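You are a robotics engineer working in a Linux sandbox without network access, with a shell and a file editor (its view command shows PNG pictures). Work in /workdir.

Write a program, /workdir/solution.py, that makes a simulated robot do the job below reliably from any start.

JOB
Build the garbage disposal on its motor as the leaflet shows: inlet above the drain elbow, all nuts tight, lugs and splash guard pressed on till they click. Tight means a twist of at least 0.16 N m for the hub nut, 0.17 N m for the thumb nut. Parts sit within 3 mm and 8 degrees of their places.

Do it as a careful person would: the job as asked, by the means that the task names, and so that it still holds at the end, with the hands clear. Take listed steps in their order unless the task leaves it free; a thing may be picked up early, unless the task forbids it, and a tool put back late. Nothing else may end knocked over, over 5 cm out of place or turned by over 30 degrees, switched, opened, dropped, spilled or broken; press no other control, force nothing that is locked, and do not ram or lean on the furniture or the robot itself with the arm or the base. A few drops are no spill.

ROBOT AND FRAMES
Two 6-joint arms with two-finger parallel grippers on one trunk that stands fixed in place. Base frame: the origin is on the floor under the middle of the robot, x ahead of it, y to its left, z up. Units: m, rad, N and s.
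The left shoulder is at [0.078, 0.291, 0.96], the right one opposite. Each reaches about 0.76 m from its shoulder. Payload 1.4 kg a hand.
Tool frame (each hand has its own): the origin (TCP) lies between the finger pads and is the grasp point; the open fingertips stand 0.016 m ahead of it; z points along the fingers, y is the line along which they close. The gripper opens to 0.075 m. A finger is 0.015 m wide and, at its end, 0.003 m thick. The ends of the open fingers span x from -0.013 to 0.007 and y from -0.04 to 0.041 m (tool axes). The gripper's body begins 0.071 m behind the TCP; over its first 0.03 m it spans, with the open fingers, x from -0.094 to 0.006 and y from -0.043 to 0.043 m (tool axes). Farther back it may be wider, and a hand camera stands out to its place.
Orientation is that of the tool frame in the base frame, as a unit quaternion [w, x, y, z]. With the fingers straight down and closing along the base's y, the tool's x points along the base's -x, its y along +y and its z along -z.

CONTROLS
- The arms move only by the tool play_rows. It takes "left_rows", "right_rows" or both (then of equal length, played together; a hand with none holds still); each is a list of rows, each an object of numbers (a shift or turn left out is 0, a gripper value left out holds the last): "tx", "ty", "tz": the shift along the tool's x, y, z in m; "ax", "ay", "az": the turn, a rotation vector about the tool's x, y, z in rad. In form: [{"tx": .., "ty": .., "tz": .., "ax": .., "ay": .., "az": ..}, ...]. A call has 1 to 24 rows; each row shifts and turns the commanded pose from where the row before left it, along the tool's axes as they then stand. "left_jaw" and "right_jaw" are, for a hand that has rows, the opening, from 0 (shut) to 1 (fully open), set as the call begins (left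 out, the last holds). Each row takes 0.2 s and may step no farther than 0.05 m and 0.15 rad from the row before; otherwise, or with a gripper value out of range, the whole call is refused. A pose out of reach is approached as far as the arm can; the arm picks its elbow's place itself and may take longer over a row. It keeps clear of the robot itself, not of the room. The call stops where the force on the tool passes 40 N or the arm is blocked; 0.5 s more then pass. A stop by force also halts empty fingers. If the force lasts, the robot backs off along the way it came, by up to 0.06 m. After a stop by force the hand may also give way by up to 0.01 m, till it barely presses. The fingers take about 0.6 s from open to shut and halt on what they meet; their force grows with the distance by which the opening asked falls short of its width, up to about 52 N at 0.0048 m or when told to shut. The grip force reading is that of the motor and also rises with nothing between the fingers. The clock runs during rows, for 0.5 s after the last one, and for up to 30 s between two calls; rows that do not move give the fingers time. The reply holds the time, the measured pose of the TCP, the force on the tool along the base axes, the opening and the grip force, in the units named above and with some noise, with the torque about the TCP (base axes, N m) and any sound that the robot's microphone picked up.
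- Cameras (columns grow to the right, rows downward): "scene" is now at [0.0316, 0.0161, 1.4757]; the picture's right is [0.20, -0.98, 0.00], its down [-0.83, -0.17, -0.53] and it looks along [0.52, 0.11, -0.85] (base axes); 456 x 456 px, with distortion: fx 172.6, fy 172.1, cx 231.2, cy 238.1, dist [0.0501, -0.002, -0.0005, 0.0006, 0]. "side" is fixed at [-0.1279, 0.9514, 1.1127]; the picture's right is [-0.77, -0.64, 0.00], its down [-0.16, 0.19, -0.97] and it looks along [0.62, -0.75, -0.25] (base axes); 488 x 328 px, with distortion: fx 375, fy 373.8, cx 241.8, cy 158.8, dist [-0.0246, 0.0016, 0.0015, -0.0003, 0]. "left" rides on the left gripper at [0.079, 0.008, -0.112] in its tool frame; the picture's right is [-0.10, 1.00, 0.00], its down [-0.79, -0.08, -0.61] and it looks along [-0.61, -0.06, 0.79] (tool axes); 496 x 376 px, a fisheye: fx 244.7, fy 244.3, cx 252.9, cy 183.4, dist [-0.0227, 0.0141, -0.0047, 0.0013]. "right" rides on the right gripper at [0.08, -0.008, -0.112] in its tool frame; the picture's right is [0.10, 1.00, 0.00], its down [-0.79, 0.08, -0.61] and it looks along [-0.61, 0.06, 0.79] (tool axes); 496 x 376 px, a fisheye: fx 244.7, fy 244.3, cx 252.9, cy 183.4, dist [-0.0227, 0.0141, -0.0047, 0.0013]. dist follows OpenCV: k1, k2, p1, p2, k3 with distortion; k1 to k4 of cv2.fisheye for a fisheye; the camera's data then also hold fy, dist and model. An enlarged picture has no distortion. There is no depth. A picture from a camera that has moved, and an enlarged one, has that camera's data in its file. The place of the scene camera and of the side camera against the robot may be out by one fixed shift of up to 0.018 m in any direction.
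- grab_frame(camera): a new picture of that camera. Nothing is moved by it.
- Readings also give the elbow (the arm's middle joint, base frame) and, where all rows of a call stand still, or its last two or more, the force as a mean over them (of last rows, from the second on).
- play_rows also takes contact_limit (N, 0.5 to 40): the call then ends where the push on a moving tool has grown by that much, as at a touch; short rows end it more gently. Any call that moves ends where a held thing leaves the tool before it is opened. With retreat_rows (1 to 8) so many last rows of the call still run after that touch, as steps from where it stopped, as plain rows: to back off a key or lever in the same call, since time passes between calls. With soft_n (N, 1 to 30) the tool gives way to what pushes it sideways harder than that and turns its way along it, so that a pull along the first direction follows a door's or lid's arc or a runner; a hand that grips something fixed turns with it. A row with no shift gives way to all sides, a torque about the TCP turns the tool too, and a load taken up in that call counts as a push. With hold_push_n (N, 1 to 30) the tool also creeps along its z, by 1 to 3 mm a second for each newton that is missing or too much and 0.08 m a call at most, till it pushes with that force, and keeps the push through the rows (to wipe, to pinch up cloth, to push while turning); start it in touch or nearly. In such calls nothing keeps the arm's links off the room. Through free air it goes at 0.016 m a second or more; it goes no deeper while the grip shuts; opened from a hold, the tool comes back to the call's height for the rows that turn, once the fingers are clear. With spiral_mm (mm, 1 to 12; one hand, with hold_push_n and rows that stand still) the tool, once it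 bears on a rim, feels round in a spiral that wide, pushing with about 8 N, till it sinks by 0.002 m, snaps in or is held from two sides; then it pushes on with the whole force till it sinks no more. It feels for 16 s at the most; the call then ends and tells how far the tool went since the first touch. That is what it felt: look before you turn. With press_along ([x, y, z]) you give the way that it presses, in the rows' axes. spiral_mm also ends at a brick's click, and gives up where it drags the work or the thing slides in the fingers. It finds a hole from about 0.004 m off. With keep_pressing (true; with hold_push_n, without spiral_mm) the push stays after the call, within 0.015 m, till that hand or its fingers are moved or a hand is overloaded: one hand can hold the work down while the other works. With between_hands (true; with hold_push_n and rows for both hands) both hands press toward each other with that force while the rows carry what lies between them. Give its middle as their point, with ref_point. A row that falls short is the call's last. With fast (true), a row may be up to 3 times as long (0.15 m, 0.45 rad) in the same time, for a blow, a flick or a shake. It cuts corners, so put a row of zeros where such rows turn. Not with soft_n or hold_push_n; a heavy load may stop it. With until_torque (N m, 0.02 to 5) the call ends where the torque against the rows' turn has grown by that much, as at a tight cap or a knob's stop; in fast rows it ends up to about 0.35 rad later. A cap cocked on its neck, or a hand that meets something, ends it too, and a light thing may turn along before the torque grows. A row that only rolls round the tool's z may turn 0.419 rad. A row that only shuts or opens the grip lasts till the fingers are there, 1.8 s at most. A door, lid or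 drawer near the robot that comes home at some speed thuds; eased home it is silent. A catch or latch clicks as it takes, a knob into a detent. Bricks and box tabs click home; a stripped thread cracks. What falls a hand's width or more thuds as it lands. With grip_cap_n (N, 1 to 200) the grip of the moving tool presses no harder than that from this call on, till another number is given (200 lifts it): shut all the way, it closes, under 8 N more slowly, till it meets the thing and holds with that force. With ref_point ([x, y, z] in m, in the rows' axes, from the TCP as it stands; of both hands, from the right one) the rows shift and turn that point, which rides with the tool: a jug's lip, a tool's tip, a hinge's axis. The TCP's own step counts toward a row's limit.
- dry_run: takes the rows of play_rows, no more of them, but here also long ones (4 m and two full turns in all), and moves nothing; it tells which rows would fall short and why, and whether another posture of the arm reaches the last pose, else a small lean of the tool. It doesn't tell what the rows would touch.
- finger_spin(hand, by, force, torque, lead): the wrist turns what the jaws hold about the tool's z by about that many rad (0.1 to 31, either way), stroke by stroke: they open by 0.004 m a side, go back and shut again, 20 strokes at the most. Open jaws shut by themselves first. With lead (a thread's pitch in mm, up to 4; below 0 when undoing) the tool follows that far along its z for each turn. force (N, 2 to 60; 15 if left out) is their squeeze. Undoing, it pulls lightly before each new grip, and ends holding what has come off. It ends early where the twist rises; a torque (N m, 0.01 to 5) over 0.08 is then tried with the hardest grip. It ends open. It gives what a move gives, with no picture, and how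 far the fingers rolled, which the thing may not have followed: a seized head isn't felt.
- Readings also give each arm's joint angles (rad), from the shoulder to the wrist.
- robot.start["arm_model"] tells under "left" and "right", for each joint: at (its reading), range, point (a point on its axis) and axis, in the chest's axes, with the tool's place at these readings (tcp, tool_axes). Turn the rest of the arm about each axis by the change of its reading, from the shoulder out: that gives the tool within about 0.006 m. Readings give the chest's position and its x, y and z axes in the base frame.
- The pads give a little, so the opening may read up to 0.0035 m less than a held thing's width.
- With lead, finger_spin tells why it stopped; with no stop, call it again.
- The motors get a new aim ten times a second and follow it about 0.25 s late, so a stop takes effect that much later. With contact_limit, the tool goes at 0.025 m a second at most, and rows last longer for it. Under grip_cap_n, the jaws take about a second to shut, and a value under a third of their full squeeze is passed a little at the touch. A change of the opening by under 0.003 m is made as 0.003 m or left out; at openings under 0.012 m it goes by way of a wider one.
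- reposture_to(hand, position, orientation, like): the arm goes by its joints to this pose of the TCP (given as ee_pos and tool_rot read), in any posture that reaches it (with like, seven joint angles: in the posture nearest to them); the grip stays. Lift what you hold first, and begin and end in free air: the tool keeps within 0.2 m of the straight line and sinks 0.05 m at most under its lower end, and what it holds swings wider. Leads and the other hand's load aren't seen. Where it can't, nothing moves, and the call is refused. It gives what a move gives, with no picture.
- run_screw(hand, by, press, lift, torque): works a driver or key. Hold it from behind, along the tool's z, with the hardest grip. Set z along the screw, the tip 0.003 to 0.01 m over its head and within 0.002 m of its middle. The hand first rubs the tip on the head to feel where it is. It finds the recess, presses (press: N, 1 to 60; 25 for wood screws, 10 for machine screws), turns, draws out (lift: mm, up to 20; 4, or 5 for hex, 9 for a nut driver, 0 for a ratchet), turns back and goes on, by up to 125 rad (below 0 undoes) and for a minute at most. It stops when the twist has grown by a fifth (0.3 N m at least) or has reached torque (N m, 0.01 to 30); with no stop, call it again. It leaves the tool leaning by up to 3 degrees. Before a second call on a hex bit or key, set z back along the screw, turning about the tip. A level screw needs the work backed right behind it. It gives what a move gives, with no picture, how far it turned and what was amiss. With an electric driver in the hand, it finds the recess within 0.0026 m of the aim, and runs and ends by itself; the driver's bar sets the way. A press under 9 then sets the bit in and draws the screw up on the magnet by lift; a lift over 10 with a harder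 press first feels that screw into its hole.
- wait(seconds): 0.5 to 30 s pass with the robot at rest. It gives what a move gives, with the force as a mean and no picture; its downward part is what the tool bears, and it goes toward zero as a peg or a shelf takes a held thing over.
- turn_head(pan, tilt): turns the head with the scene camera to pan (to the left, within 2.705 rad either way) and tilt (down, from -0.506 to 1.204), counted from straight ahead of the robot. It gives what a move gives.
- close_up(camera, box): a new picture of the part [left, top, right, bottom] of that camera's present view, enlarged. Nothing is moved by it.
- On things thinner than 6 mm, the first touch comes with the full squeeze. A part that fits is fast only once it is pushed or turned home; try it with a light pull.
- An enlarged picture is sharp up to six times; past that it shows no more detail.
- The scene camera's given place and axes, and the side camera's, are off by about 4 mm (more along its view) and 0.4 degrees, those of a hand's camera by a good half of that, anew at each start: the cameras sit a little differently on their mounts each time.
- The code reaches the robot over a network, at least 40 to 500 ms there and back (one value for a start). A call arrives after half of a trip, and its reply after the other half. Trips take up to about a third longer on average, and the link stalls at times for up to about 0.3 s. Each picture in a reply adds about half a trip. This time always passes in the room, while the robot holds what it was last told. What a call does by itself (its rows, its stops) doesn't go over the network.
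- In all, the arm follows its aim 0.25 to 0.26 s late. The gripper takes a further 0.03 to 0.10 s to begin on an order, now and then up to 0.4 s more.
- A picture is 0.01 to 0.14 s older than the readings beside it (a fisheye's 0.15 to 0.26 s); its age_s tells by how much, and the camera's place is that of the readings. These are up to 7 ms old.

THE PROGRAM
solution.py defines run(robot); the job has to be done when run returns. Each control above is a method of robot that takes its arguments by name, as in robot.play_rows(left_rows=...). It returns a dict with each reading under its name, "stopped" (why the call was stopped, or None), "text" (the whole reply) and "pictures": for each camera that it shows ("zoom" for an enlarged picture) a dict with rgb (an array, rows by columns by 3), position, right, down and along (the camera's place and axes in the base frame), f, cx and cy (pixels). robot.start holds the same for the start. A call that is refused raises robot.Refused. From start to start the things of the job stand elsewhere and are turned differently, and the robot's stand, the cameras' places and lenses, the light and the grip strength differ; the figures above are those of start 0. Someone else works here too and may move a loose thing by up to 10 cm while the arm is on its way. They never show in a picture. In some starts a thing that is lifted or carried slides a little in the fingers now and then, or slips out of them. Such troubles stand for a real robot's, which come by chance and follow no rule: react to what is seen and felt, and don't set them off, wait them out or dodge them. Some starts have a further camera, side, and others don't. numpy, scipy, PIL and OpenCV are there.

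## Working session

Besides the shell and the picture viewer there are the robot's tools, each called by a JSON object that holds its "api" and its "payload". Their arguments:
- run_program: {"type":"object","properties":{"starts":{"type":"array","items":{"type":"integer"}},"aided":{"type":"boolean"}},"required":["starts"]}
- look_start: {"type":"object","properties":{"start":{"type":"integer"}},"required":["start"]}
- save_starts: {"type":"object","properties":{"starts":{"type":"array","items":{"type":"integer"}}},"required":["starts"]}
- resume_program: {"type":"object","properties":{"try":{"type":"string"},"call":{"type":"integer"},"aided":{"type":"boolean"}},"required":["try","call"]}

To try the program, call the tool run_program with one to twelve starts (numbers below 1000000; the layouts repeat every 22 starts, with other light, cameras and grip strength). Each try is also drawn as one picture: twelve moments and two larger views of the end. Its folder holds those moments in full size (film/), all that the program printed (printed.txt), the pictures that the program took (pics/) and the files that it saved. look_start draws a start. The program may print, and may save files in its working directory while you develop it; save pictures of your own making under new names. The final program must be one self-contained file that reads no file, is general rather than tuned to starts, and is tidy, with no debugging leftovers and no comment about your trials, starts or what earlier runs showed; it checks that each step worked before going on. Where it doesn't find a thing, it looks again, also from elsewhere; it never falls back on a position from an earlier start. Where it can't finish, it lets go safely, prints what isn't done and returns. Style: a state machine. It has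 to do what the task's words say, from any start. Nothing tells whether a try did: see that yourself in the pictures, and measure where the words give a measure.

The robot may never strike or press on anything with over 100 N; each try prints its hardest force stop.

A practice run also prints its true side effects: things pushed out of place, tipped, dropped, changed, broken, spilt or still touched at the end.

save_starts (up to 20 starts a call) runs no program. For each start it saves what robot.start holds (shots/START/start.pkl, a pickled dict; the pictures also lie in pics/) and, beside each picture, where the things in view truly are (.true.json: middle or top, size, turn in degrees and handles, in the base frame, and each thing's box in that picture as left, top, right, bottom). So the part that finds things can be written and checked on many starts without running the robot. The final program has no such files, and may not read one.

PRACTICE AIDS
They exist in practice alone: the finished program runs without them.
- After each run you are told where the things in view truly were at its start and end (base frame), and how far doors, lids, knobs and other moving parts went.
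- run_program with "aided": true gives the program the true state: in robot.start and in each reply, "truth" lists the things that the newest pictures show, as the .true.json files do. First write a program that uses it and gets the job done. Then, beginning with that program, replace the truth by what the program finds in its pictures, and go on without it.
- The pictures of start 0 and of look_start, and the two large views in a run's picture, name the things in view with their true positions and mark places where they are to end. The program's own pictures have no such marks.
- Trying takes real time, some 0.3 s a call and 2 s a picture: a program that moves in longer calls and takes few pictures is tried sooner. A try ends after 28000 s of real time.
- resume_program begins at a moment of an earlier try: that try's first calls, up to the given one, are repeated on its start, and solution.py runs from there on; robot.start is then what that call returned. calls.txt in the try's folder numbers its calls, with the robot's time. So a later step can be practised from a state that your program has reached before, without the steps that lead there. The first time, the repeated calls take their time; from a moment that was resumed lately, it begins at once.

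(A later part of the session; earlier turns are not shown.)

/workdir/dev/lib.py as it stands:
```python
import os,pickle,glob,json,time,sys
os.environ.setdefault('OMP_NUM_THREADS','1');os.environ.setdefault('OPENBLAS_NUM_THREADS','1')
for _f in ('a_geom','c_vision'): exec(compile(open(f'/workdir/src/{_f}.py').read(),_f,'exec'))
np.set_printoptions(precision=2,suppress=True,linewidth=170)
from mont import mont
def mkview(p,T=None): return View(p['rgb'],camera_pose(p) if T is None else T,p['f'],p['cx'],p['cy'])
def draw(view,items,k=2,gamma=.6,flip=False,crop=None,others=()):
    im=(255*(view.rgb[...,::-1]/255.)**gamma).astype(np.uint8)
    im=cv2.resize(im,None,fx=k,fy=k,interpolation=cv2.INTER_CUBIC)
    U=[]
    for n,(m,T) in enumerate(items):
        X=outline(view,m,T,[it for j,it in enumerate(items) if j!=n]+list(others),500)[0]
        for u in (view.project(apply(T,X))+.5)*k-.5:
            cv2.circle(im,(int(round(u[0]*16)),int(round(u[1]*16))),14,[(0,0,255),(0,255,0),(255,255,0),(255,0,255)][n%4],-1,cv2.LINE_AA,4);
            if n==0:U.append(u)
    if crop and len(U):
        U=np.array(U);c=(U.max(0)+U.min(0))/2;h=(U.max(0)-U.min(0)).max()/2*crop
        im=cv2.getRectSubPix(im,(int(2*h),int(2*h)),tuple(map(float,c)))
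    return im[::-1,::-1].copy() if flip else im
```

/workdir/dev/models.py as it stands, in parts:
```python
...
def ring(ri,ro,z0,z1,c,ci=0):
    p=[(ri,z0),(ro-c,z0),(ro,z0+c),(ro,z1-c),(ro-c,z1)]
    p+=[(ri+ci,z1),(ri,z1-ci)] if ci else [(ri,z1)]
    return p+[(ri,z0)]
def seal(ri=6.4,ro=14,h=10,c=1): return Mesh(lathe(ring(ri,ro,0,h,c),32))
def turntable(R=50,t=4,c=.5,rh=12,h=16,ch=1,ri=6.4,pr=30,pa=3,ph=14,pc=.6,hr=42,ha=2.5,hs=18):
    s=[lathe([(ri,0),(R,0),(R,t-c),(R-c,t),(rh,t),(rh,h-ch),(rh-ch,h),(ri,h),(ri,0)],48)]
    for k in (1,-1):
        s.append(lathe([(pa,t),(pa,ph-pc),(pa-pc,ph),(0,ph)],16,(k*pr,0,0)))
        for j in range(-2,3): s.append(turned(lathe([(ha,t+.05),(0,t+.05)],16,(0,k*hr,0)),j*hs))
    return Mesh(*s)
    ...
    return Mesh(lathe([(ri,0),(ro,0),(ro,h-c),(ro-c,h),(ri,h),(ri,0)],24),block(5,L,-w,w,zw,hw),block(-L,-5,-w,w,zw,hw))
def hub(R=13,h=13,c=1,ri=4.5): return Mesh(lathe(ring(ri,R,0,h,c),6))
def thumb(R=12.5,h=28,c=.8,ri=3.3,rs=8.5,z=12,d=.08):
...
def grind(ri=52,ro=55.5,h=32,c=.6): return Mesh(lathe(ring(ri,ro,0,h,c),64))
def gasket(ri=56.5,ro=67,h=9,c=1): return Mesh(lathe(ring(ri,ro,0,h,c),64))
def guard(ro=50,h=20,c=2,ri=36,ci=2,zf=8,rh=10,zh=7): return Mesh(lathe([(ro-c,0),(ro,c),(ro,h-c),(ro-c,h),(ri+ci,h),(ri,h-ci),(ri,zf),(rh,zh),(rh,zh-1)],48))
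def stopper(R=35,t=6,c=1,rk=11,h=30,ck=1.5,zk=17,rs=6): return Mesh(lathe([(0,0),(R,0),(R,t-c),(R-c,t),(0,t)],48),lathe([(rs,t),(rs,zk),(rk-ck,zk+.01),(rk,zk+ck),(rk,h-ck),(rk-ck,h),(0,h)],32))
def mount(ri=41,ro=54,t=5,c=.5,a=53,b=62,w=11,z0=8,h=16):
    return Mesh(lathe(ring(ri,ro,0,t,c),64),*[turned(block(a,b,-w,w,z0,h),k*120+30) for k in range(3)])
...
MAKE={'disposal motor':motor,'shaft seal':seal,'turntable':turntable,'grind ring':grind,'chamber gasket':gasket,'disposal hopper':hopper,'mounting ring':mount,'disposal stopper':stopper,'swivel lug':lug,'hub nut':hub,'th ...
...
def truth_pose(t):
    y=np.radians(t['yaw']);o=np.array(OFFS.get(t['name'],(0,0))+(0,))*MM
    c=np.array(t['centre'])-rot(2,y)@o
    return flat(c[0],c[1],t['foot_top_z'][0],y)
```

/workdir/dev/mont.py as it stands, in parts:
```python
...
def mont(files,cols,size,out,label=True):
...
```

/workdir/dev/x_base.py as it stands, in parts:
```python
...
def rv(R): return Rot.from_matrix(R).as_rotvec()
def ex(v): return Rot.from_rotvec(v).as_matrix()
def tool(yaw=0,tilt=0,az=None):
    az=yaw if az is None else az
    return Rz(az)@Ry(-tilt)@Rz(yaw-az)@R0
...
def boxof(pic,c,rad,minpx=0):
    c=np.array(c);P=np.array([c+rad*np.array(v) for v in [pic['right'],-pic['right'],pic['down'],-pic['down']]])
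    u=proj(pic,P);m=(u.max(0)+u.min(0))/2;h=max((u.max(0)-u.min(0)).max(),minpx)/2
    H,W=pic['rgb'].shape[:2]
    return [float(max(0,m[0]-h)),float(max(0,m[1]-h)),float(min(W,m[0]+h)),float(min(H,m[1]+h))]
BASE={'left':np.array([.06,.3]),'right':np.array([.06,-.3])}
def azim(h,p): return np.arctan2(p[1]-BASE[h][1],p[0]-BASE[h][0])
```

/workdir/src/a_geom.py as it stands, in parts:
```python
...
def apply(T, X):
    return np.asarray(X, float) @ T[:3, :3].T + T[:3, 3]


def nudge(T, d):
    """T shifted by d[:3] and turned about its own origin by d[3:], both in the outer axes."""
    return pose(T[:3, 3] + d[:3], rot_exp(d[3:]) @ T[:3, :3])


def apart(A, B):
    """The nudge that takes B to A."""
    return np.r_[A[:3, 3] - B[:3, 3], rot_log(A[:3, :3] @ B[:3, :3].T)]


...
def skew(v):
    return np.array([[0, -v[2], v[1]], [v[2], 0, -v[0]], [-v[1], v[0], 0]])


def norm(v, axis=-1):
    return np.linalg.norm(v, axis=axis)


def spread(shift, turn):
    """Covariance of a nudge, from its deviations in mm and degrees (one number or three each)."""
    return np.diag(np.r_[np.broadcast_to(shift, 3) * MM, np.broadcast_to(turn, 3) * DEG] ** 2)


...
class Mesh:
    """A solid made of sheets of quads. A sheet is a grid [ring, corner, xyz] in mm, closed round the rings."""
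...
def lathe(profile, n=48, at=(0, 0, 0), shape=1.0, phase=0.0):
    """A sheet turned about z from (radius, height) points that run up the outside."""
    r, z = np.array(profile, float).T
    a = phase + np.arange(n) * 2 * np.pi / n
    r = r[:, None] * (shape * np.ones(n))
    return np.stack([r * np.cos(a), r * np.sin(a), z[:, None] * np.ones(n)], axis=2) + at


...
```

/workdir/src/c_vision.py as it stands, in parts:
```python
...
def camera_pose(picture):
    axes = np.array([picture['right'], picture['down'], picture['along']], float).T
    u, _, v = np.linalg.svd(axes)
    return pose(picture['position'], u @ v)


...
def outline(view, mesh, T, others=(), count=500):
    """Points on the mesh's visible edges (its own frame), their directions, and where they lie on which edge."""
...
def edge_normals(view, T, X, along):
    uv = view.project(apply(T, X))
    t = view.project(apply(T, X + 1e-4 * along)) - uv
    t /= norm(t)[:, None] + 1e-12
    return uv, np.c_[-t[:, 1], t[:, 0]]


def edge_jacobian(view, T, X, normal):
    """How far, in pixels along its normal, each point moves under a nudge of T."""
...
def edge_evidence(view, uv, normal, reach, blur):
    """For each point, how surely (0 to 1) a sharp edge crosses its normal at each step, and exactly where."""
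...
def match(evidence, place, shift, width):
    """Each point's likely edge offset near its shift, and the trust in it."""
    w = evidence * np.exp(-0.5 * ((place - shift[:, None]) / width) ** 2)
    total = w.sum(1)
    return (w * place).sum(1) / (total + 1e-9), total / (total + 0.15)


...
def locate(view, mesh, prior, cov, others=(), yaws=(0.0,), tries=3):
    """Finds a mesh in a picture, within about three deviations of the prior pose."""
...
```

View /workdir/view/a.png

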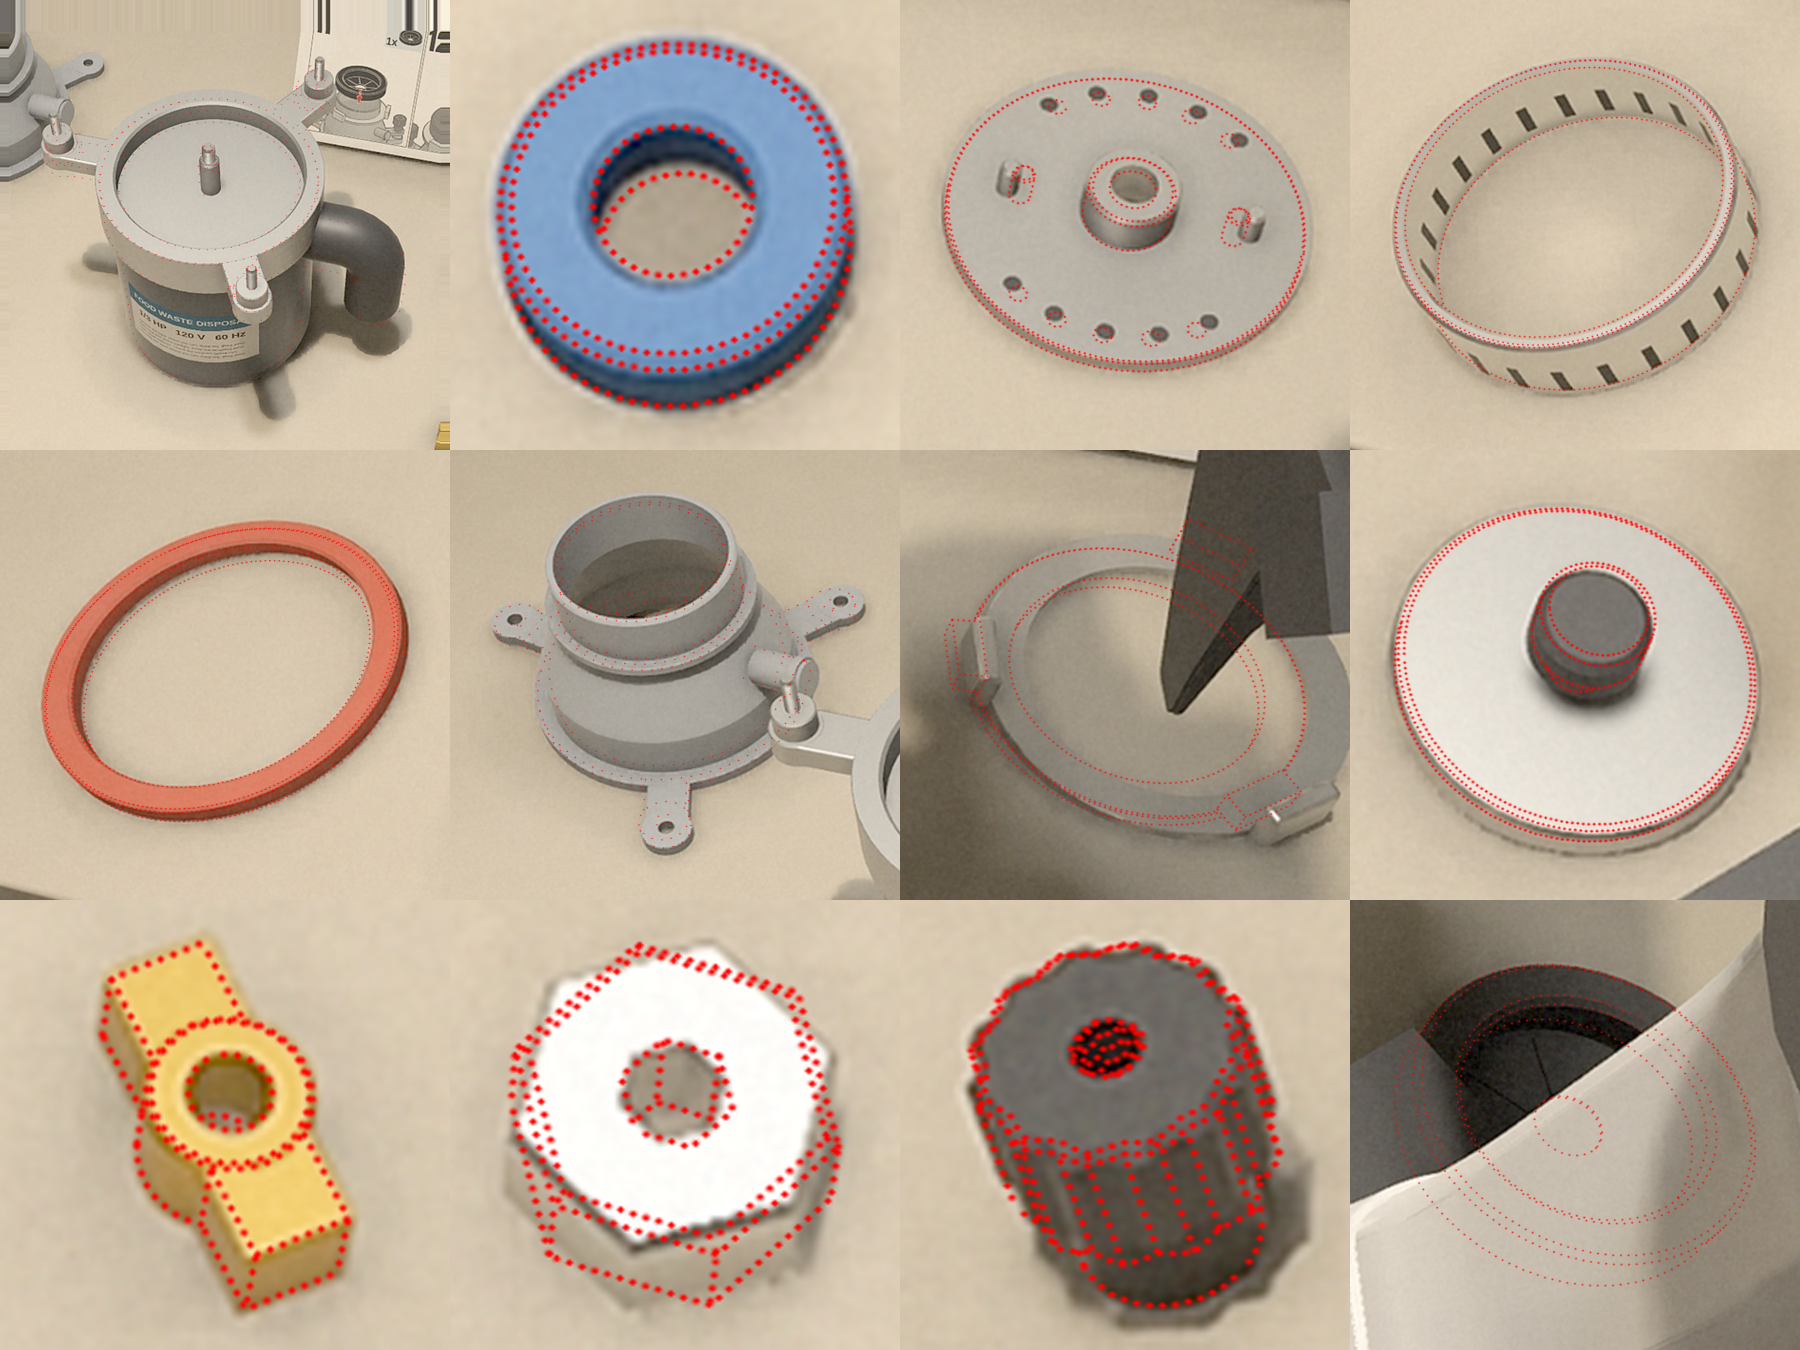

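```bash
cd /workdir/dev; python3 - <<'E'
import re
s=open('models.py').read()
s=s.replace("def hub(R=13,h=13,c=1,ri=4.5): return Mesh(lathe(ring(ri,R,0,h,c),6))","def hub(R=13,h=13,c=.8,ri=4.5): return Mesh(lathe(ring(ri,R,0,h,c),6))")
s=s.replace("def mount(ri=41,ro=54,t=5,c=.5,a=53,b=62,w=11,z0=8,h=16)","def mount(ri=43,ro=58,t=5,c=.5,a=56,b=64,w=13,z0=8,h=16)")
s=s.replace("R=35,t=6,c=1,rk=11","R=35,t=8,c=1,rk=11").replace("ri=56.5,ro=67","ri=57,ro=67").replace("pr=30,pa=3","pr=33,pa=3").replace("hr=42,ha=2.5","hr=43,ha=2.3")
s+='''
import inspect
PFILE='/workdir/dev/dims.json'
def dims(nm):
    d={k:float(v.default) for k,v in inspect.signature(MAKE[nm]).parameters.items()}
    if os.path.exists(PFILE): d.update({k:v for k,v in json.load(open(PFILE)).get(MAKE[nm].__name__,{}).items() if k in d})
    return d
def savedims(nm,d):
    a=json.load(open(PFILE)) if os.path.exists(PFILE) else {}
    a[MAKE[nm].__name__]={k:round(float(v),3) for k,v in d.items()};json.dump(a,open(PFILE,'w'))
YAWS={'hub nut':np.radians(np.arange(-30,30,10)),'thumb nut':np.radians(np.arange(-15,15,7.5))}
'''
open('models.py','w').write(s)
E
cat > t2.py <<'E'
# scene camera correction + initial poses
from models import *
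from scipy.optimize import least_squares
L=pickle.load(open('set1.pkl','rb'))
M={nm:mk(**dims(nm)) for nm,mk in MAKE.items()}
for s in (14,18,21):
    E=[e for e in L if e['cam']=='scene' and e['s']==s and e['name']!='all']
    Tc=camera_pose(E[0]['pic']);T0=Tc
    for it in range(2):
        obs=[]
        for e in E:
            v=mkview(e['pic'],Tc);m=M[e['name']];T=truth_pose(e['truth'])
            f=locate(v,m,T,spread((10,10,.1) if it==0 else (2,2,.05),(.01,.01,2)),yaws=YAWS.get(e['name'],(0,)))
            e['T']=f.T;e['score']=f.score
            if f.score>.35 and e['name'] not in('disposal motor','disposal hopper','mounting ring'):
                P=apply(inv(Tc),apply(f.T,m.middle));obs.append((P[:2]/P[2],apply(T,m.middle)))
        def res(d):
            return np.concatenate([(lambda P:(P[:2]/P[2]-u)*P[2]*1000)(apply(inv(nudge(Tc,d)),X)) for u,X in obs])
        r=least_squares(res,np.zeros(6),loss='soft_l1',f_scale=.4);Told=Tc;Tc=nudge(Tc,r.x)
        print(s,len(obs),np.std(r.fun),apart(Tc,T0)*[1e3,1e3,1e3,57.3,57.3,57.3])
    for e in E:
        e['Tc']=Tc;v=mkview(e['pic'],Tc);m=M[e['name']];T=truth_pose(e['truth'])
        f=locate(v,m,T,spread((2,2,.05),(.01,.01,2)),yaws=YAWS.get(e['name'],(0,)));e['T']=f.T;e['score']=f.score
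        d=apart(f.T,T)
        if e['name'] in('disposal motor','disposal hopper','mounting ring'): print('  ',e['name'],round(f.score,2),T[:3,:3].T@d[:3]*1e3,d[5]*57.3)
for e in L:
    if e['cam']!='scene' and 'model' not in e['pic']:
        v=mkview(e['pic']);m=M[e['name']];T=truth_pose(e['truth']);e['Tc']=v.T
        A=np.eye(6);A[:3,3:]=-skew(T[:3,3]-e['p'])
        f=locate(v,m,T,A@spread(7,2.5)@A.T,yaws=YAWS.get(e['name'],(0,)))
        e['T']=f.T;e['score']=f.score
pickle.dump(L,open('set1.pkl','wb'))
for nm in MAKE: print(nm,np.array([e['score'] for e in L if e['name']==nm and 'score' in e and e['cam']!='scene']))
E
python3 t2.py
cat > t3.py <<'E'
from models import *
L=pickle.load(open(sys.argv[1],'rb'))
def bundle(nm,widths=(5,4,3,2,2,1.5,1.2,1.2)):
    mk=MAKE[nm];P=dims(nm);keys=list(P);P0=dict(P)
    E=[e for e in L if e['name']==nm and 'score' in e]
    thr=.6*np.median([e['score'] for e in E]);E=[e for e in E if e['score']>thr]
    V=[mkview(e['pic'],e['Tc']) for e in E]
    for w in widths:
        m=mk(**P);dm=[(mk(**{**P,k:P[k]+1e-3}).ends-m.ends)/1e-3 for k in keys]
        H=np.eye(len(keys))/1.**2;g=np.zeros(len(keys));keep=[];sc=[]
        for e,v in zip(E,V):
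            T=e['T'];X,al,ed,part=outline(v,m,T,(),700)
            if len(X)<20: keep.append(None);continue
            uv,n=edge_normals(v,T,X,al);J=edge_jacobian(v,T,X,n)
            K=np.array([((d[ed,0]*(1-part[:,None])+d[ed,1]*part[:,None])@T[:3,:3].T*J[:,:3]).sum(1) for d in dm]).T
            ww=w*(.7 if e['cam']=='scene' else 1)
            ev,pl=edge_evidence(v,uv,n,3.5*ww,1.0);t,tr=match(ev,pl,np.zeros(len(X)),ww)
            e['score']=(ev*np.exp(-.5*(pl/1.2)**2)).max(1).mean();sc.append(e['score'])
            W=tr*.3/(.5*ww)**2
            S=np.linalg.inv(spread((3,3,.01),(.002,.002,3)) if e['cam']=='scene' else spread(10,3))
            A=J.T@(W[:,None]*J)+S;B=J.T@(W[:,None]*K);a=J.T@(W*t);Ai=np.linalg.inv(A)
            H+=K.T@(W[:,None]*K)-B.T@Ai@B;g+=K.T@(W*t)-B.T@Ai@a;keep.append((Ai,B,a))
        dp=np.linalg.solve(H,g)
        for k,x in zip(keys,dp): P[k]+=x
        for k in keys:
            if k[0]=='c' or k in('pc','sc'): P[k]=max(P[k],.05)
        for e,kp in zip(E,keep):
            if kp: e['T']=nudge(e['T'],kp[0]@(kp[2]-kp[1]@dp))
    sd=np.sqrt(np.diag(np.linalg.inv(H)))
    print(mk.__name__,len(E),round(np.mean(sc),2),' '.join(f'{k}={P[k]:.2f}'+('?' if s>.15 else '') for k,s in zip(keys,sd)));savedims(nm,P)
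for nm in MAKE:
    if len(sys.argv)<3 or MAKE[nm].__name__ in sys.argv[2:]: bundle(nm)
pickle.dump(L,open(sys.argv[1],'wb'))
E
python3 t3.py set1.pkl; python3 t2.py >/dev/null;  python3 t3.py set1.pkl >/dev/null; python3 t2.py; python3 t3.py set1.pkl
```

```text
14 11 0.2621201950562498 [-3.88  8.36 -8.8   0.61  0.09 -0.37]
14 11 0.21885849168982105 [-4.47  7.76 -9.64  0.67  0.03 -0.38]
   disposal motor 0.56 [ 1.61 -0.86  0.01] 0.19885780747894966
   disposal hopper 0.51 [-0.23 -1.26  0.  ] 0.4014561079737959
   mounting ring 0.63 [ 1.17  3.51 -0.01] 1.03394484272609
18 12 7.694949196141567 [  2.09   3.11 -11.8   -0.12  -0.51   0.47]
18 11 0.18618053590704023 [  6.58   4.35 -10.49  -0.2   -0.17   0.42]
   disposal motor 0.62 [ 0.52 -0.89  0.01] 0.5177974904681419
   disposal hopper 0.49 [ 1.61 -1.21  0.02] -0.14666887973643675
   mounting ring 0.69 [0.28 1.64 0.01] -0.04700319359059272
21 11 0.4473016858585186 [  2.36  -3.82 -24.54   0.21  -0.61   0.02]
21 11 0.24624094096603508 [ 10.06  -8.32 -19.16   0.59   0.03   0.02]
   disposal motor 0.58 [ 1.59 -1.39  0.01] -0.25397767671315097
   disposal hopper 0.47 [1.49 0.48 0.02] 0.41781779611220726
   mounting ring 0.5 [ 1.43  2.15 -0.  ] 0.6950189594052658
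disposal motor [0.61 0.62 0.6  0.56 0.61 0.6 ]
shaft seal [0.67 0.64 0.94 0.76 0.7  0.52]
turntable [0.65 0.66 0.71 0.7  0.68 0.66]
grind ring [0.76 0.72 0.75 0.76 0.76 0.67]
chamber gasket [0.7  0.71 0.72 0.77 0.71 0.71]
disposal hopper [0.49 0.51 0.5  0.54]
mounting ring [0.63 0.53 0.18 0.46 0.58 0.54]
disposal stopper [0.7  0.67 0.74 0.73 0.69 0.69]
swivel lug [0.65 0.57 0.83 0.61 0.72 0.81 0.19 0.56 0.8  0.72 0.81 0.73]
hub nut [0.73 0.75 0.8  0.71 0.78 0.69]
thumb nut [0.62 0.44 0.34 0.44 0.44 0.43 0.54 0.47 0.57 0.45 0.55 0.49 0.53 0.45 0.7  0.6  0.71 0.54]
splash guard [0.72 0.57 0.66 0.53 0.66 0.62]
motor 9 0.73 rb=60.97 zb=111.76? R=67.62 H=140.05 c=0.05 ri=55.75 zf=127.06? s1=5.92 z1=153.12? s2=4.05 z2=162.36? sc=1.22 E=94.06 w=10.17 re=10.66 za=128.72? zt=140.89 ro=8.99 zo=149.34? rs=2.72 zs=165.25? er=17.26 ez=103.29? ex=86.24? eb=19.27? e0=47.23?
seal 9 0.88 ri=6.44 ro=14.03 h=7.95 c=0.05
turntable 9 0.85 R=49.79 t=3.64 c=0.05 rh=12.85 h=15.35 ch=0.76 ri=6.44 pr=33.04 pa=2.92 ph=13.50 pc=0.79 hr=41.10 ha=2.39 hs=20.00
grind 9 0.75 ri=51.45 ro=54.39 h=32.12 c=0.11
gasket 8 0.87 ri=56.00 ro=67.08 h=7.16 c=0.05
hopper 7 0.62 R=68.07 t=1.92 rb=59.96 zb=22.34 rc=41.69? zc=49.48 rs=43.76 zs=54.52 rn=40.12 h=81.02 ri=40.08 c=0.05 zi=64.29? E=94.60 re=12.01 rh=3.29 w=10.06 te=2.39 iz=36.61 ir=7.74 ir2=10.12 ix=74.74 ix2=81.21
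mount 8 0.75 ri=44.24 ro=57.85 t=3.63 c=0.05 a=56.09 b=62.79 w=11.99 z0=2.67 h=14.64
stopper 9 0.78 R=34.53 t=5.74 c=0.05 rk=10.84 h=27.98 ck=1.97 zk=14.54 rs=6.64
lug 16 0.76 ri=3.45 ro=6.47 h=10.99 c=0.09 L=12.90 w=4.43 hw=10.52 zw=0.07
hub 9 0.83 R=12.85 h=13.40 c=0.98 ri=4.29
thumb 27 0.55 R=12.45 h=27.26 c=0.36 ri=3.47 rs=8.19 z=13.41 d=0.11
guard 8 0.7 ro=50.02 h=18.70 c=1.97 ri=35.93 ci=2.03 zf=1.99 rh=10.71 zh=0.57
14 11 0.3138414337688437 [ -3.57   7.5  -10.14   0.69   0.09  -0.38]
14 11 0.3056489687437832 [ -4.08   7.58 -10.3    0.7    0.06  -0.39]
   disposal motor 0.77 [ 0.8   0.96 -0.  ] 0.2188439638890399
   disposal hopper 0.72 [-1.97 -4.52  0.  ] 0.392109454897596
   mounting ring 0.84 [ 1.22  3.12 -0.01] 0.23581881044763756
18 12 7.846822359679032 [  2.33   4.62 -13.12  -0.23  -0.52   0.42]
18 11 0.3177876483137533 [  6.65   5.02 -11.2   -0.25  -0.17   0.4 ]
   disposal motor 0.81 [0.93 0.92 0.  ] 0.2859746029712866
   disposal hopper 0.74 [-1.05 -4.58 -0.  ] -0.15658892158410184
   mounting ring 0.83 [-0.39  2.69  0.01] 1.0603457195680235
21 11 0.42454006644630804 [  6.84  -6.43 -23.42   0.42  -0.31  -0.05]
21 11 0.33966417719913 [ 10.1   -7.71 -19.97   0.54   0.02   0.02]
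   disposal motor 0.78 [ 0.87  0.39 -0.01] -0.1475310966195668
   disposal hopper 0.72 [-1.92  4.19  0.  ] 0.42507801183647814
   mounting ring 0.67 [ 0.66  2.47 -0.  ] 0.32009176879895973
disposal motor [0.75 0.76 0.76 0.69 0.76 0.77]
shaft seal [0.91 0.87 0.97 0.92 0.89 0.74]
turntable [0.86 0.88 0.95 0.92 0.95 0.95]
grind ring [0.86 0.81 0.83 0.86 0.82 0.71]
chamber gasket [0.84 0.86 0.86 0.88 0.83 0.79]
disposal hopper [0.63 0.66 0.71 0.7 ]
mounting ring [0.78 0.82 0.19 0.7  0.76 0.78]
disposal stopper [0.8  0.77 0.78 0.83 0.82 0.76]
swivel lug [0.78 0.63 0.85 0.69 0.79 0.82 0.19 0.61 0.81 0.77 0.82 0.79]
hub nut [0.84 0.87 0.91 0.8  0.88 0.81]
thumb nut [0.65 0.49 0.37 0.47 0.48 0.38 0.53 0.51 0.58 0.53 0.53 0.47 0.56 0.48 0.68 0.67 0.69 0.55]
splash guard [0.78 0.6  0.73 0.58 0.73 0.65]
motor 9 0.76 rb=62.79 zb=108.67? R=67.87 H=137.12 c=0.05 ri=55.96 zf=124.09? s1=5.91 z1=150.58? s2=4.13 z2=159.43? sc=1.30 E=94.42 w=10.13 re=10.35 za=125.33? zt=138.22 ro=8.97 zo=146.44? rs=2.70 zs=162.46? er=17.78 ez=103.66? ex=82.66? eb=21.44? e0=45.12?
seal 9 0.87 ri=6.44 ro=14.02 h=7.93 c=0.05
turntable 9 0.86 R=49.76 t=3.02 c=0.05 rh=12.95 h=14.71 ch=0.85 ri=6.41 pr=33.01 pa=2.97 ph=12.77 pc=0.79 hr=41.07 ha=2.39 hs=20.00
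grind 9 0.78 ri=51.34 ro=54.14 h=32.04 c=0.05
gasket 8 0.87 ri=55.92 ro=66.98 h=7.16 c=0.05
hopper 7 0.68 R=68.60 t=-0.38 rb=60.25 zb=19.91 rc=40.68 zc=48.74 rs=46.13 zs=52.39 rn=40.21 h=78.78 ri=40.16 c=0.05 zi=74.97? E=94.76 re=11.93 rh=3.53 w=9.95 te=-0.10 iz=34.24 ir=7.77 ir2=10.17 ix=75.01 ix2=81.84
mount 8 0.75 ri=44.27 ro=57.81 t=2.87 c=0.05 a=55.93 b=62.55 w=11.86 z0=-0.64 h=14.12
stopper 9 0.79 R=34.33 t=6.05 c=0.05 rk=10.82 h=27.76 ck=1.97 zk=14.50 rs=6.73
lug 16 0.76 ri=3.44 ro=6.47 h=10.95 c=0.09 L=12.88 w=4.43 hw=10.50 zw=0.06
hub 9 0.83 R=12.85 h=13.39 c=0.98 ri=4.28
thumb 27 0.58 R=12.32 h=27.05 c=0.05 ri=3.50 rs=8.25 z=13.00 d=0.12
guard 8 0.69 ro=49.98 h=18.69 c=1.96 ri=35.90 ci=2.03 zf=1.87 rh=10.70 zh=0.56
```

```bash
cd /workdir; cat > dev/x_arm.py <<'E'
def rebase(s):
    d=s.cp-s.p;n=np.linalg.norm(d)
    if n>.005: s.cp=s.p+d*.002/n
    w=rv(s.cR@s.R.T);n=np.linalg.norm(w)
    if n>.02: s.cR=ex(w*.006/n)@s.R
_go=A.go
def go(s,*a,free=True,**k):
    k.setdefault('show',False);r=_go(s,*a,**k)
    if free: rebase(s)
    return r
A.go=go
E
cat dev/x_base.py dev/x_arm.py > solution.py; cat >> solution.py <<'E'
def run(robot):
    arms={'left':A(robot,'left'),'right':A(robot,'right')}
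    log=[]
    def park(h):
        s=1 if h=='left' else -1
        a=arms[h]
        a.go([a.cp[0],a.cp[1],.97])
        a.go([.06+.17*np.cos(.6),s*(.3+.17*np.sin(.6)),1.0],tool(s*.6))
    park('left');park('right')
    th=robot.start['truth'][:15]
    sc=robot.grab_frame(camera='scene')['pictures']['scene']
    sd=robot.grab_frame(camera='side')['pictures']['side']
    log.append(dict(name='all',cam='scene',pic=sc))
    for t in th:
        r=robot.close_up(camera='scene',box=boxof(sc,t['centre'],max(t['size'])*.6,70))
        log.append(dict(name=t['name'],cam='scene',pic=r['pictures']['zoom'],truth=t))
        if t['name'] in ('disposal motor','disposal hopper','grind ring','chamber gasket'):
            r=robot.close_up(camera='side',box=boxof(sd,t['centre'],max(t['size'])*.55,70))
            log.append(dict(name=t['name'],cam='side',pic=r['pictures']['zoom'],truth=t))
    for h in arms:
        a=arms[h];o='left' if h=='right' else 'right'
        for t in th:
            c=np.array(t['centre']);d=np.linalg.norm(c[:2]-BASE[h])
            if d>np.linalg.norm(c[:2]-BASE[o]) or d>0.70 or d<.38: continue
            az=azim(h,c);u=np.array([np.cos(az),np.sin(az),0])
            top=t['foot_top_z'][1]
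            big=max(t['size'])
            p=c-u*(big/2+.02);p[2]=max(top+.02,.80);tilt=.65
            m=np.array(th[0]['centre']);hp=np.array(th[5]['centre'])
            if top<.8 and (np.linalg.norm(p[:2]-m[:2])<.19 or np.linalg.norm(p[:2]-hp[:2])<.17 or np.linalg.norm((p-.15*u)[:2]-m[:2])<.19): continue
            if top>.8: p=c-u*.13;p[2]=top
            a.go([a.cp[0],a.cp[1],.96]);a.go([p[0],p[1],.96],tool(az,tilt,az))
            a.go(p,still=1)
            r=robot.grab_frame(camera=h);f=r['pictures'][h]
            log.append(dict(name=t['name'],cam=h,pic=f,truth=t,q=a.q,p=a.p,R=a.R))
            r=robot.close_up(camera=h,box=boxof(f,c,max(t['size'])*.5+.015,80))
            log.append(dict(name=t['name'],cam=h,pic=r['pictures']['zoom'],truth=t,q=a.q,p=a.p,R=a.R))
        a.go([a.cp[0],a.cp[1],.96]);park(h)
    # the grippers seen by the other hand
    L,R=arms['left'],arms['right']
    R.go([.30,-.10,.97],tool(0))
    L.go([.30,.12,.98],tool(-1.57,.9))
    for yaw,jaw in ((0,1),(0,0),(1.57,1),(1.57,.5),(1.57,0)):
        R.go([.30,-.10,.97],tool(yaw),jaw=jaw,still=4)
        f=robot.grab_frame(camera='left')['pictures']['left']
        r=robot.close_up(camera='left',box=boxof(f,R.p+[0,0,.08],.15))
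        log.append(dict(name='gripper',cam='left',pic=r['pictures']['zoom'],p=R.p,R=R.R,jaw=jaw))
        r=robot.close_up(camera='left',box=boxof(f,R.p+[0,0,.02],.06))
        log.append(dict(name='gripper',cam='left',pic=r['pictures']['zoom'],p=R.p,R=R.R,jaw=jaw))
        r=robot.close_up(camera='right',box=[110,50,390,330])
        log.append(dict(name='own',cam='right',pic=r['pictures']['zoom'],p=R.p,R=R.R,jaw=jaw,gap=R.r['right_finger_gap']))
    pickle.dump((log,th),open('log.pkl','wb'))
E
```

```text
(no output)
```

{"api": "run_program", "payload": {"starts": [4,13], "aided": true}}

```text
start 4: the program ran to its end; ended at 110 s after 93 calls; force stops 0; side effects: none; picture: runs/011_start4/film.png
truly, at the start (base frame, m): disposal motor middle [0.588, 0.06, 0.823], turned -94.0 degrees; shaft seal middle [0.311, 0.293, 0.745], turned -173.0 degrees; turntable middle [0.612, -0.219, 0.748], turned -51.0 degrees; grind ring middle [0.326, 0.153, 0.756], turned 147.0 degrees; chamber gasket middle [0.393, 0.398, 0.744], turned 91.0 degrees; disposal hopper middle [0.683, 0.34, 0.782], turned 170.0 degrees; mounting ring middle [0.589, -0.469, 0.748], turned -17.0 degrees; disposal stopper middle [0.451, -0.16, 0.755], turned -44.0 degrees; swivel lug middle [0.428, 0.051, 0.745], turned -93.0 degrees; swivel lug middle [0.433, -0.26, 0.745], turned 89.0 degrees; hub nut middle [0.368, -0.007, 0.746], turned -146.0 degrees; thumb nut middle [0.33, -0.107, 0.754], turned -112.0 degrees; thumb nut middle [0.427, -0.01, 0.754], turned 21.0 degrees; thumb nut middle [0.306, -0.014, 0.754], turned 147.0 degrees; splash guard middle [0.432, -0.373, 0.75], turned -168.0 degrees
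truly, at the end (base frame, m): disposal motor middle [0.588, 0.06, 0.823], turned -94.0 degrees; shaft seal middle [0.311, 0.293, 0.745], turned -173.0 degrees; turntable middle [0.612, -0.219, 0.748], turned -51.0 degrees; grind ring middle [0.326, 0.153, 0.756], turned 147.0 degrees; chamber gasket middle [0.393, 0.398, 0.744], turned 91.0 degrees; disposal hopper middle [0.683, 0.34, 0.782], turned 170.0 degrees; mounting ring middle [0.589, -0.469, 0.748], turned -17.0 degrees; disposal stopper middle [0.451, -0.16, 0.755], turned -44.0 degrees; swivel lug middle [0.428, 0.051, 0.745], turned -93.0 degrees; swivel lug middle [0.433, -0.26, 0.745], turned 89.0 degrees; hub nut middle [0.368, -0.007, 0.746], turned -146.0 degrees; thumb nut middle [0.33, -0.107, 0.754], turned -112.0 degrees; thumb nut middle [0.427, -0.01, 0.754], turned 21.0 degrees; thumb nut middle [0.306, -0.014, 0.754], turned 147.0 degrees; splash guard middle [0.432, -0.373, 0.75], turned -168.0 degrees

start 13: the program ran to its end; ended at 121 s after 103 calls; force stops 0; side effects: none; picture: runs/011_start13/film.png
truly, at the start (base frame, m): disposal motor middle [0.617, 0.095, 0.823], turned 170.0 degrees; shaft seal middle [0.384, 0.105, 0.745], turned 172.0 degrees; turntable middle [0.629, -0.089, 0.748], turned 93.0 degrees; grind ring middle [0.387, 0.257, 0.756], turned -75.0 degrees; chamber gasket middle [0.364, 0.475, 0.744], turned -5.0 degrees; disposal hopper middle [0.601, 0.382, 0.782], turned -149.0 degrees; mounting ring middle [0.608, -0.375, 0.748], turned 33.0 degrees; disposal stopper middle [0.499, -0.115, 0.755], turned -113.0 degrees; swivel lug middle [0.327, 0.079, 0.745], turned 71.0 degrees; swivel lug middle [0.417, 0.041, 0.745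], turned -59.0 degrees; hub nut middle [0.443, 0.094, 0.746], turned 72.0 degrees; thumb nut middle [0.334, -0.022, 0.754], turned -171.0 degrees; thumb nut middle [0.416, -0.194, 0.754], turned -134.0 degrees; thumb nut middle [0.356, 0.031, 0.754], turned -93.0 degrees; splash guard middle [0.427, -0.336, 0.75], turned 84.0 degrees
truly, at the end (base frame, m): disposal motor middle [0.617, 0.095, 0.823], turned 170.0 degrees; shaft seal middle [0.384, 0.105, 0.745], turned 172.0 degrees; turntable middle [0.629, -0.089, 0.748], turned 93.0 degrees; grind ring middle [0.387, 0.257, 0.756], turned -75.0 degrees; chamber gasket middle [0.364, 0.475, 0.744], turned -5.0 degrees; disposal hopper middle [0.601, 0.382, 0.782], turned -149.0 degrees; mounting ring middle [0.608, -0.375, 0.748], turned 33.0 degrees; disposal stopper middle [0.499, -0.115, 0.755], turned -113.0 degrees; swivel lug middle [0.327, 0.079, 0.745], turned 71.0 degrees; swivel lug middle [0.417, 0.041, 0.745], turned -59.0 degrees; hub nut middle [0.454, 0.036, 0.746], turned 75.0 degrees; thumb nut middle [0.334, -0.022, 0.754], turned -171.0 degrees; thumb nut middle [0.416, -0.194, 0.754], turned -134.0 degrees; thumb nut middle [0.356, 0.031, 0.754], turned -93.0 degrees; splash guard middle [0.427, -0.336, 0.75], turned 84.0 degrees
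```

```bash
cd /workdir/dev; cat > t4.py <<'E'
from models import *
L=[]
for s in (4,13):
    log,th=pickle.load(open(f'/workdir/runs/011_start{s}/log.pkl','rb'))
    for e in log: e['s']=s
    L+=log
pickle.dump(L,open('set2.pkl','wb'))
def g(e,crop=1):
    im=e['pic']['rgb'][...,::-1]
    if e['cam'] in('left','right'): im=im[::-1,::-1]
    n=im.shape[0];k=int(n*(1-crop)/2);im=im[k:n-k,k:n-k]
    return (255*(im/255.)**.6).astype(np.uint8)
Z=[e for e in L if 'model' not in e['pic']]
print([(e['name'],e['cam'],e['s']) for e in Z if e['cam'] in('left','right')])
G=[e for e in Z if e['name']=='gripper' and e['s']==4]
mont([g(G[i]) for i in (0,4,8,1,5,9)],3,496,'/workdir/view/a.png')
ims=[]
for nm in MAKE:
    c=[e for e in Z if e['name']==nm and e['cam'] in('left','right')]
    if c: ims.append(g(c[0]))
ims+=[g([e for e in Z if e['name']=='disposal motor' and e['cam']=='side'][0])]
mont(ims,4,450,'/workdir/view/b.png')
E
python3 t4.py
```

```text
[('disposal motor', 'left', 4), ('disposal hopper', 'left', 4), ('turntable', 'right', 4), ('mounting ring', 'right', 4), ('disposal stopper', 'right', 4), ('hub nut', 'right', 4), ('thumb nut', 'right', 4), ('gripper', 'left', 4), ('gripper', 'left', 4), ('own', 'right', 4), ('gripper', 'left', 4), ('gripper', 'left', 4), ('own', 'right', 4), ('gripper', 'left', 4), ('gripper', 'left', 4), ('own', 'right', 4), ('gripper', 'left', 4), ('gripper', 'left', 4), ('own', 'right', 4), ('gripper', 'left', 4), ('gripper', 'left', 4), ('own', 'right', 4), ('disposal motor', 'left', 13), ('disposal hopper', 'left', 13), ('swivel lug', 'left', 13), ('hub nut', 'left', 13), ('thumb nut', 'left', 13), ('turntable', 'right', 13), ('mounting ring', 'right', 13), ('disposal stopper', 'right', 13), ('thumb nut', 'right', 13), ('gripper', 'left',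 13), ('gripper', 'left', 13), ('own', 'right', 13), ('gripper', 'left', 13), ('gripper', 'left', 13), ('own', 'right', 13), ('gripper', 'left', 13), ('gripper', 'left', 13), ('own', 'right', 13), ('gripper', 'left', 13), ('gripper', 'left', 13), ('own', 'right', 13), ('gripper', 'left', 13), ('gripper', 'left', 13), ('own', 'right', 13)]
```

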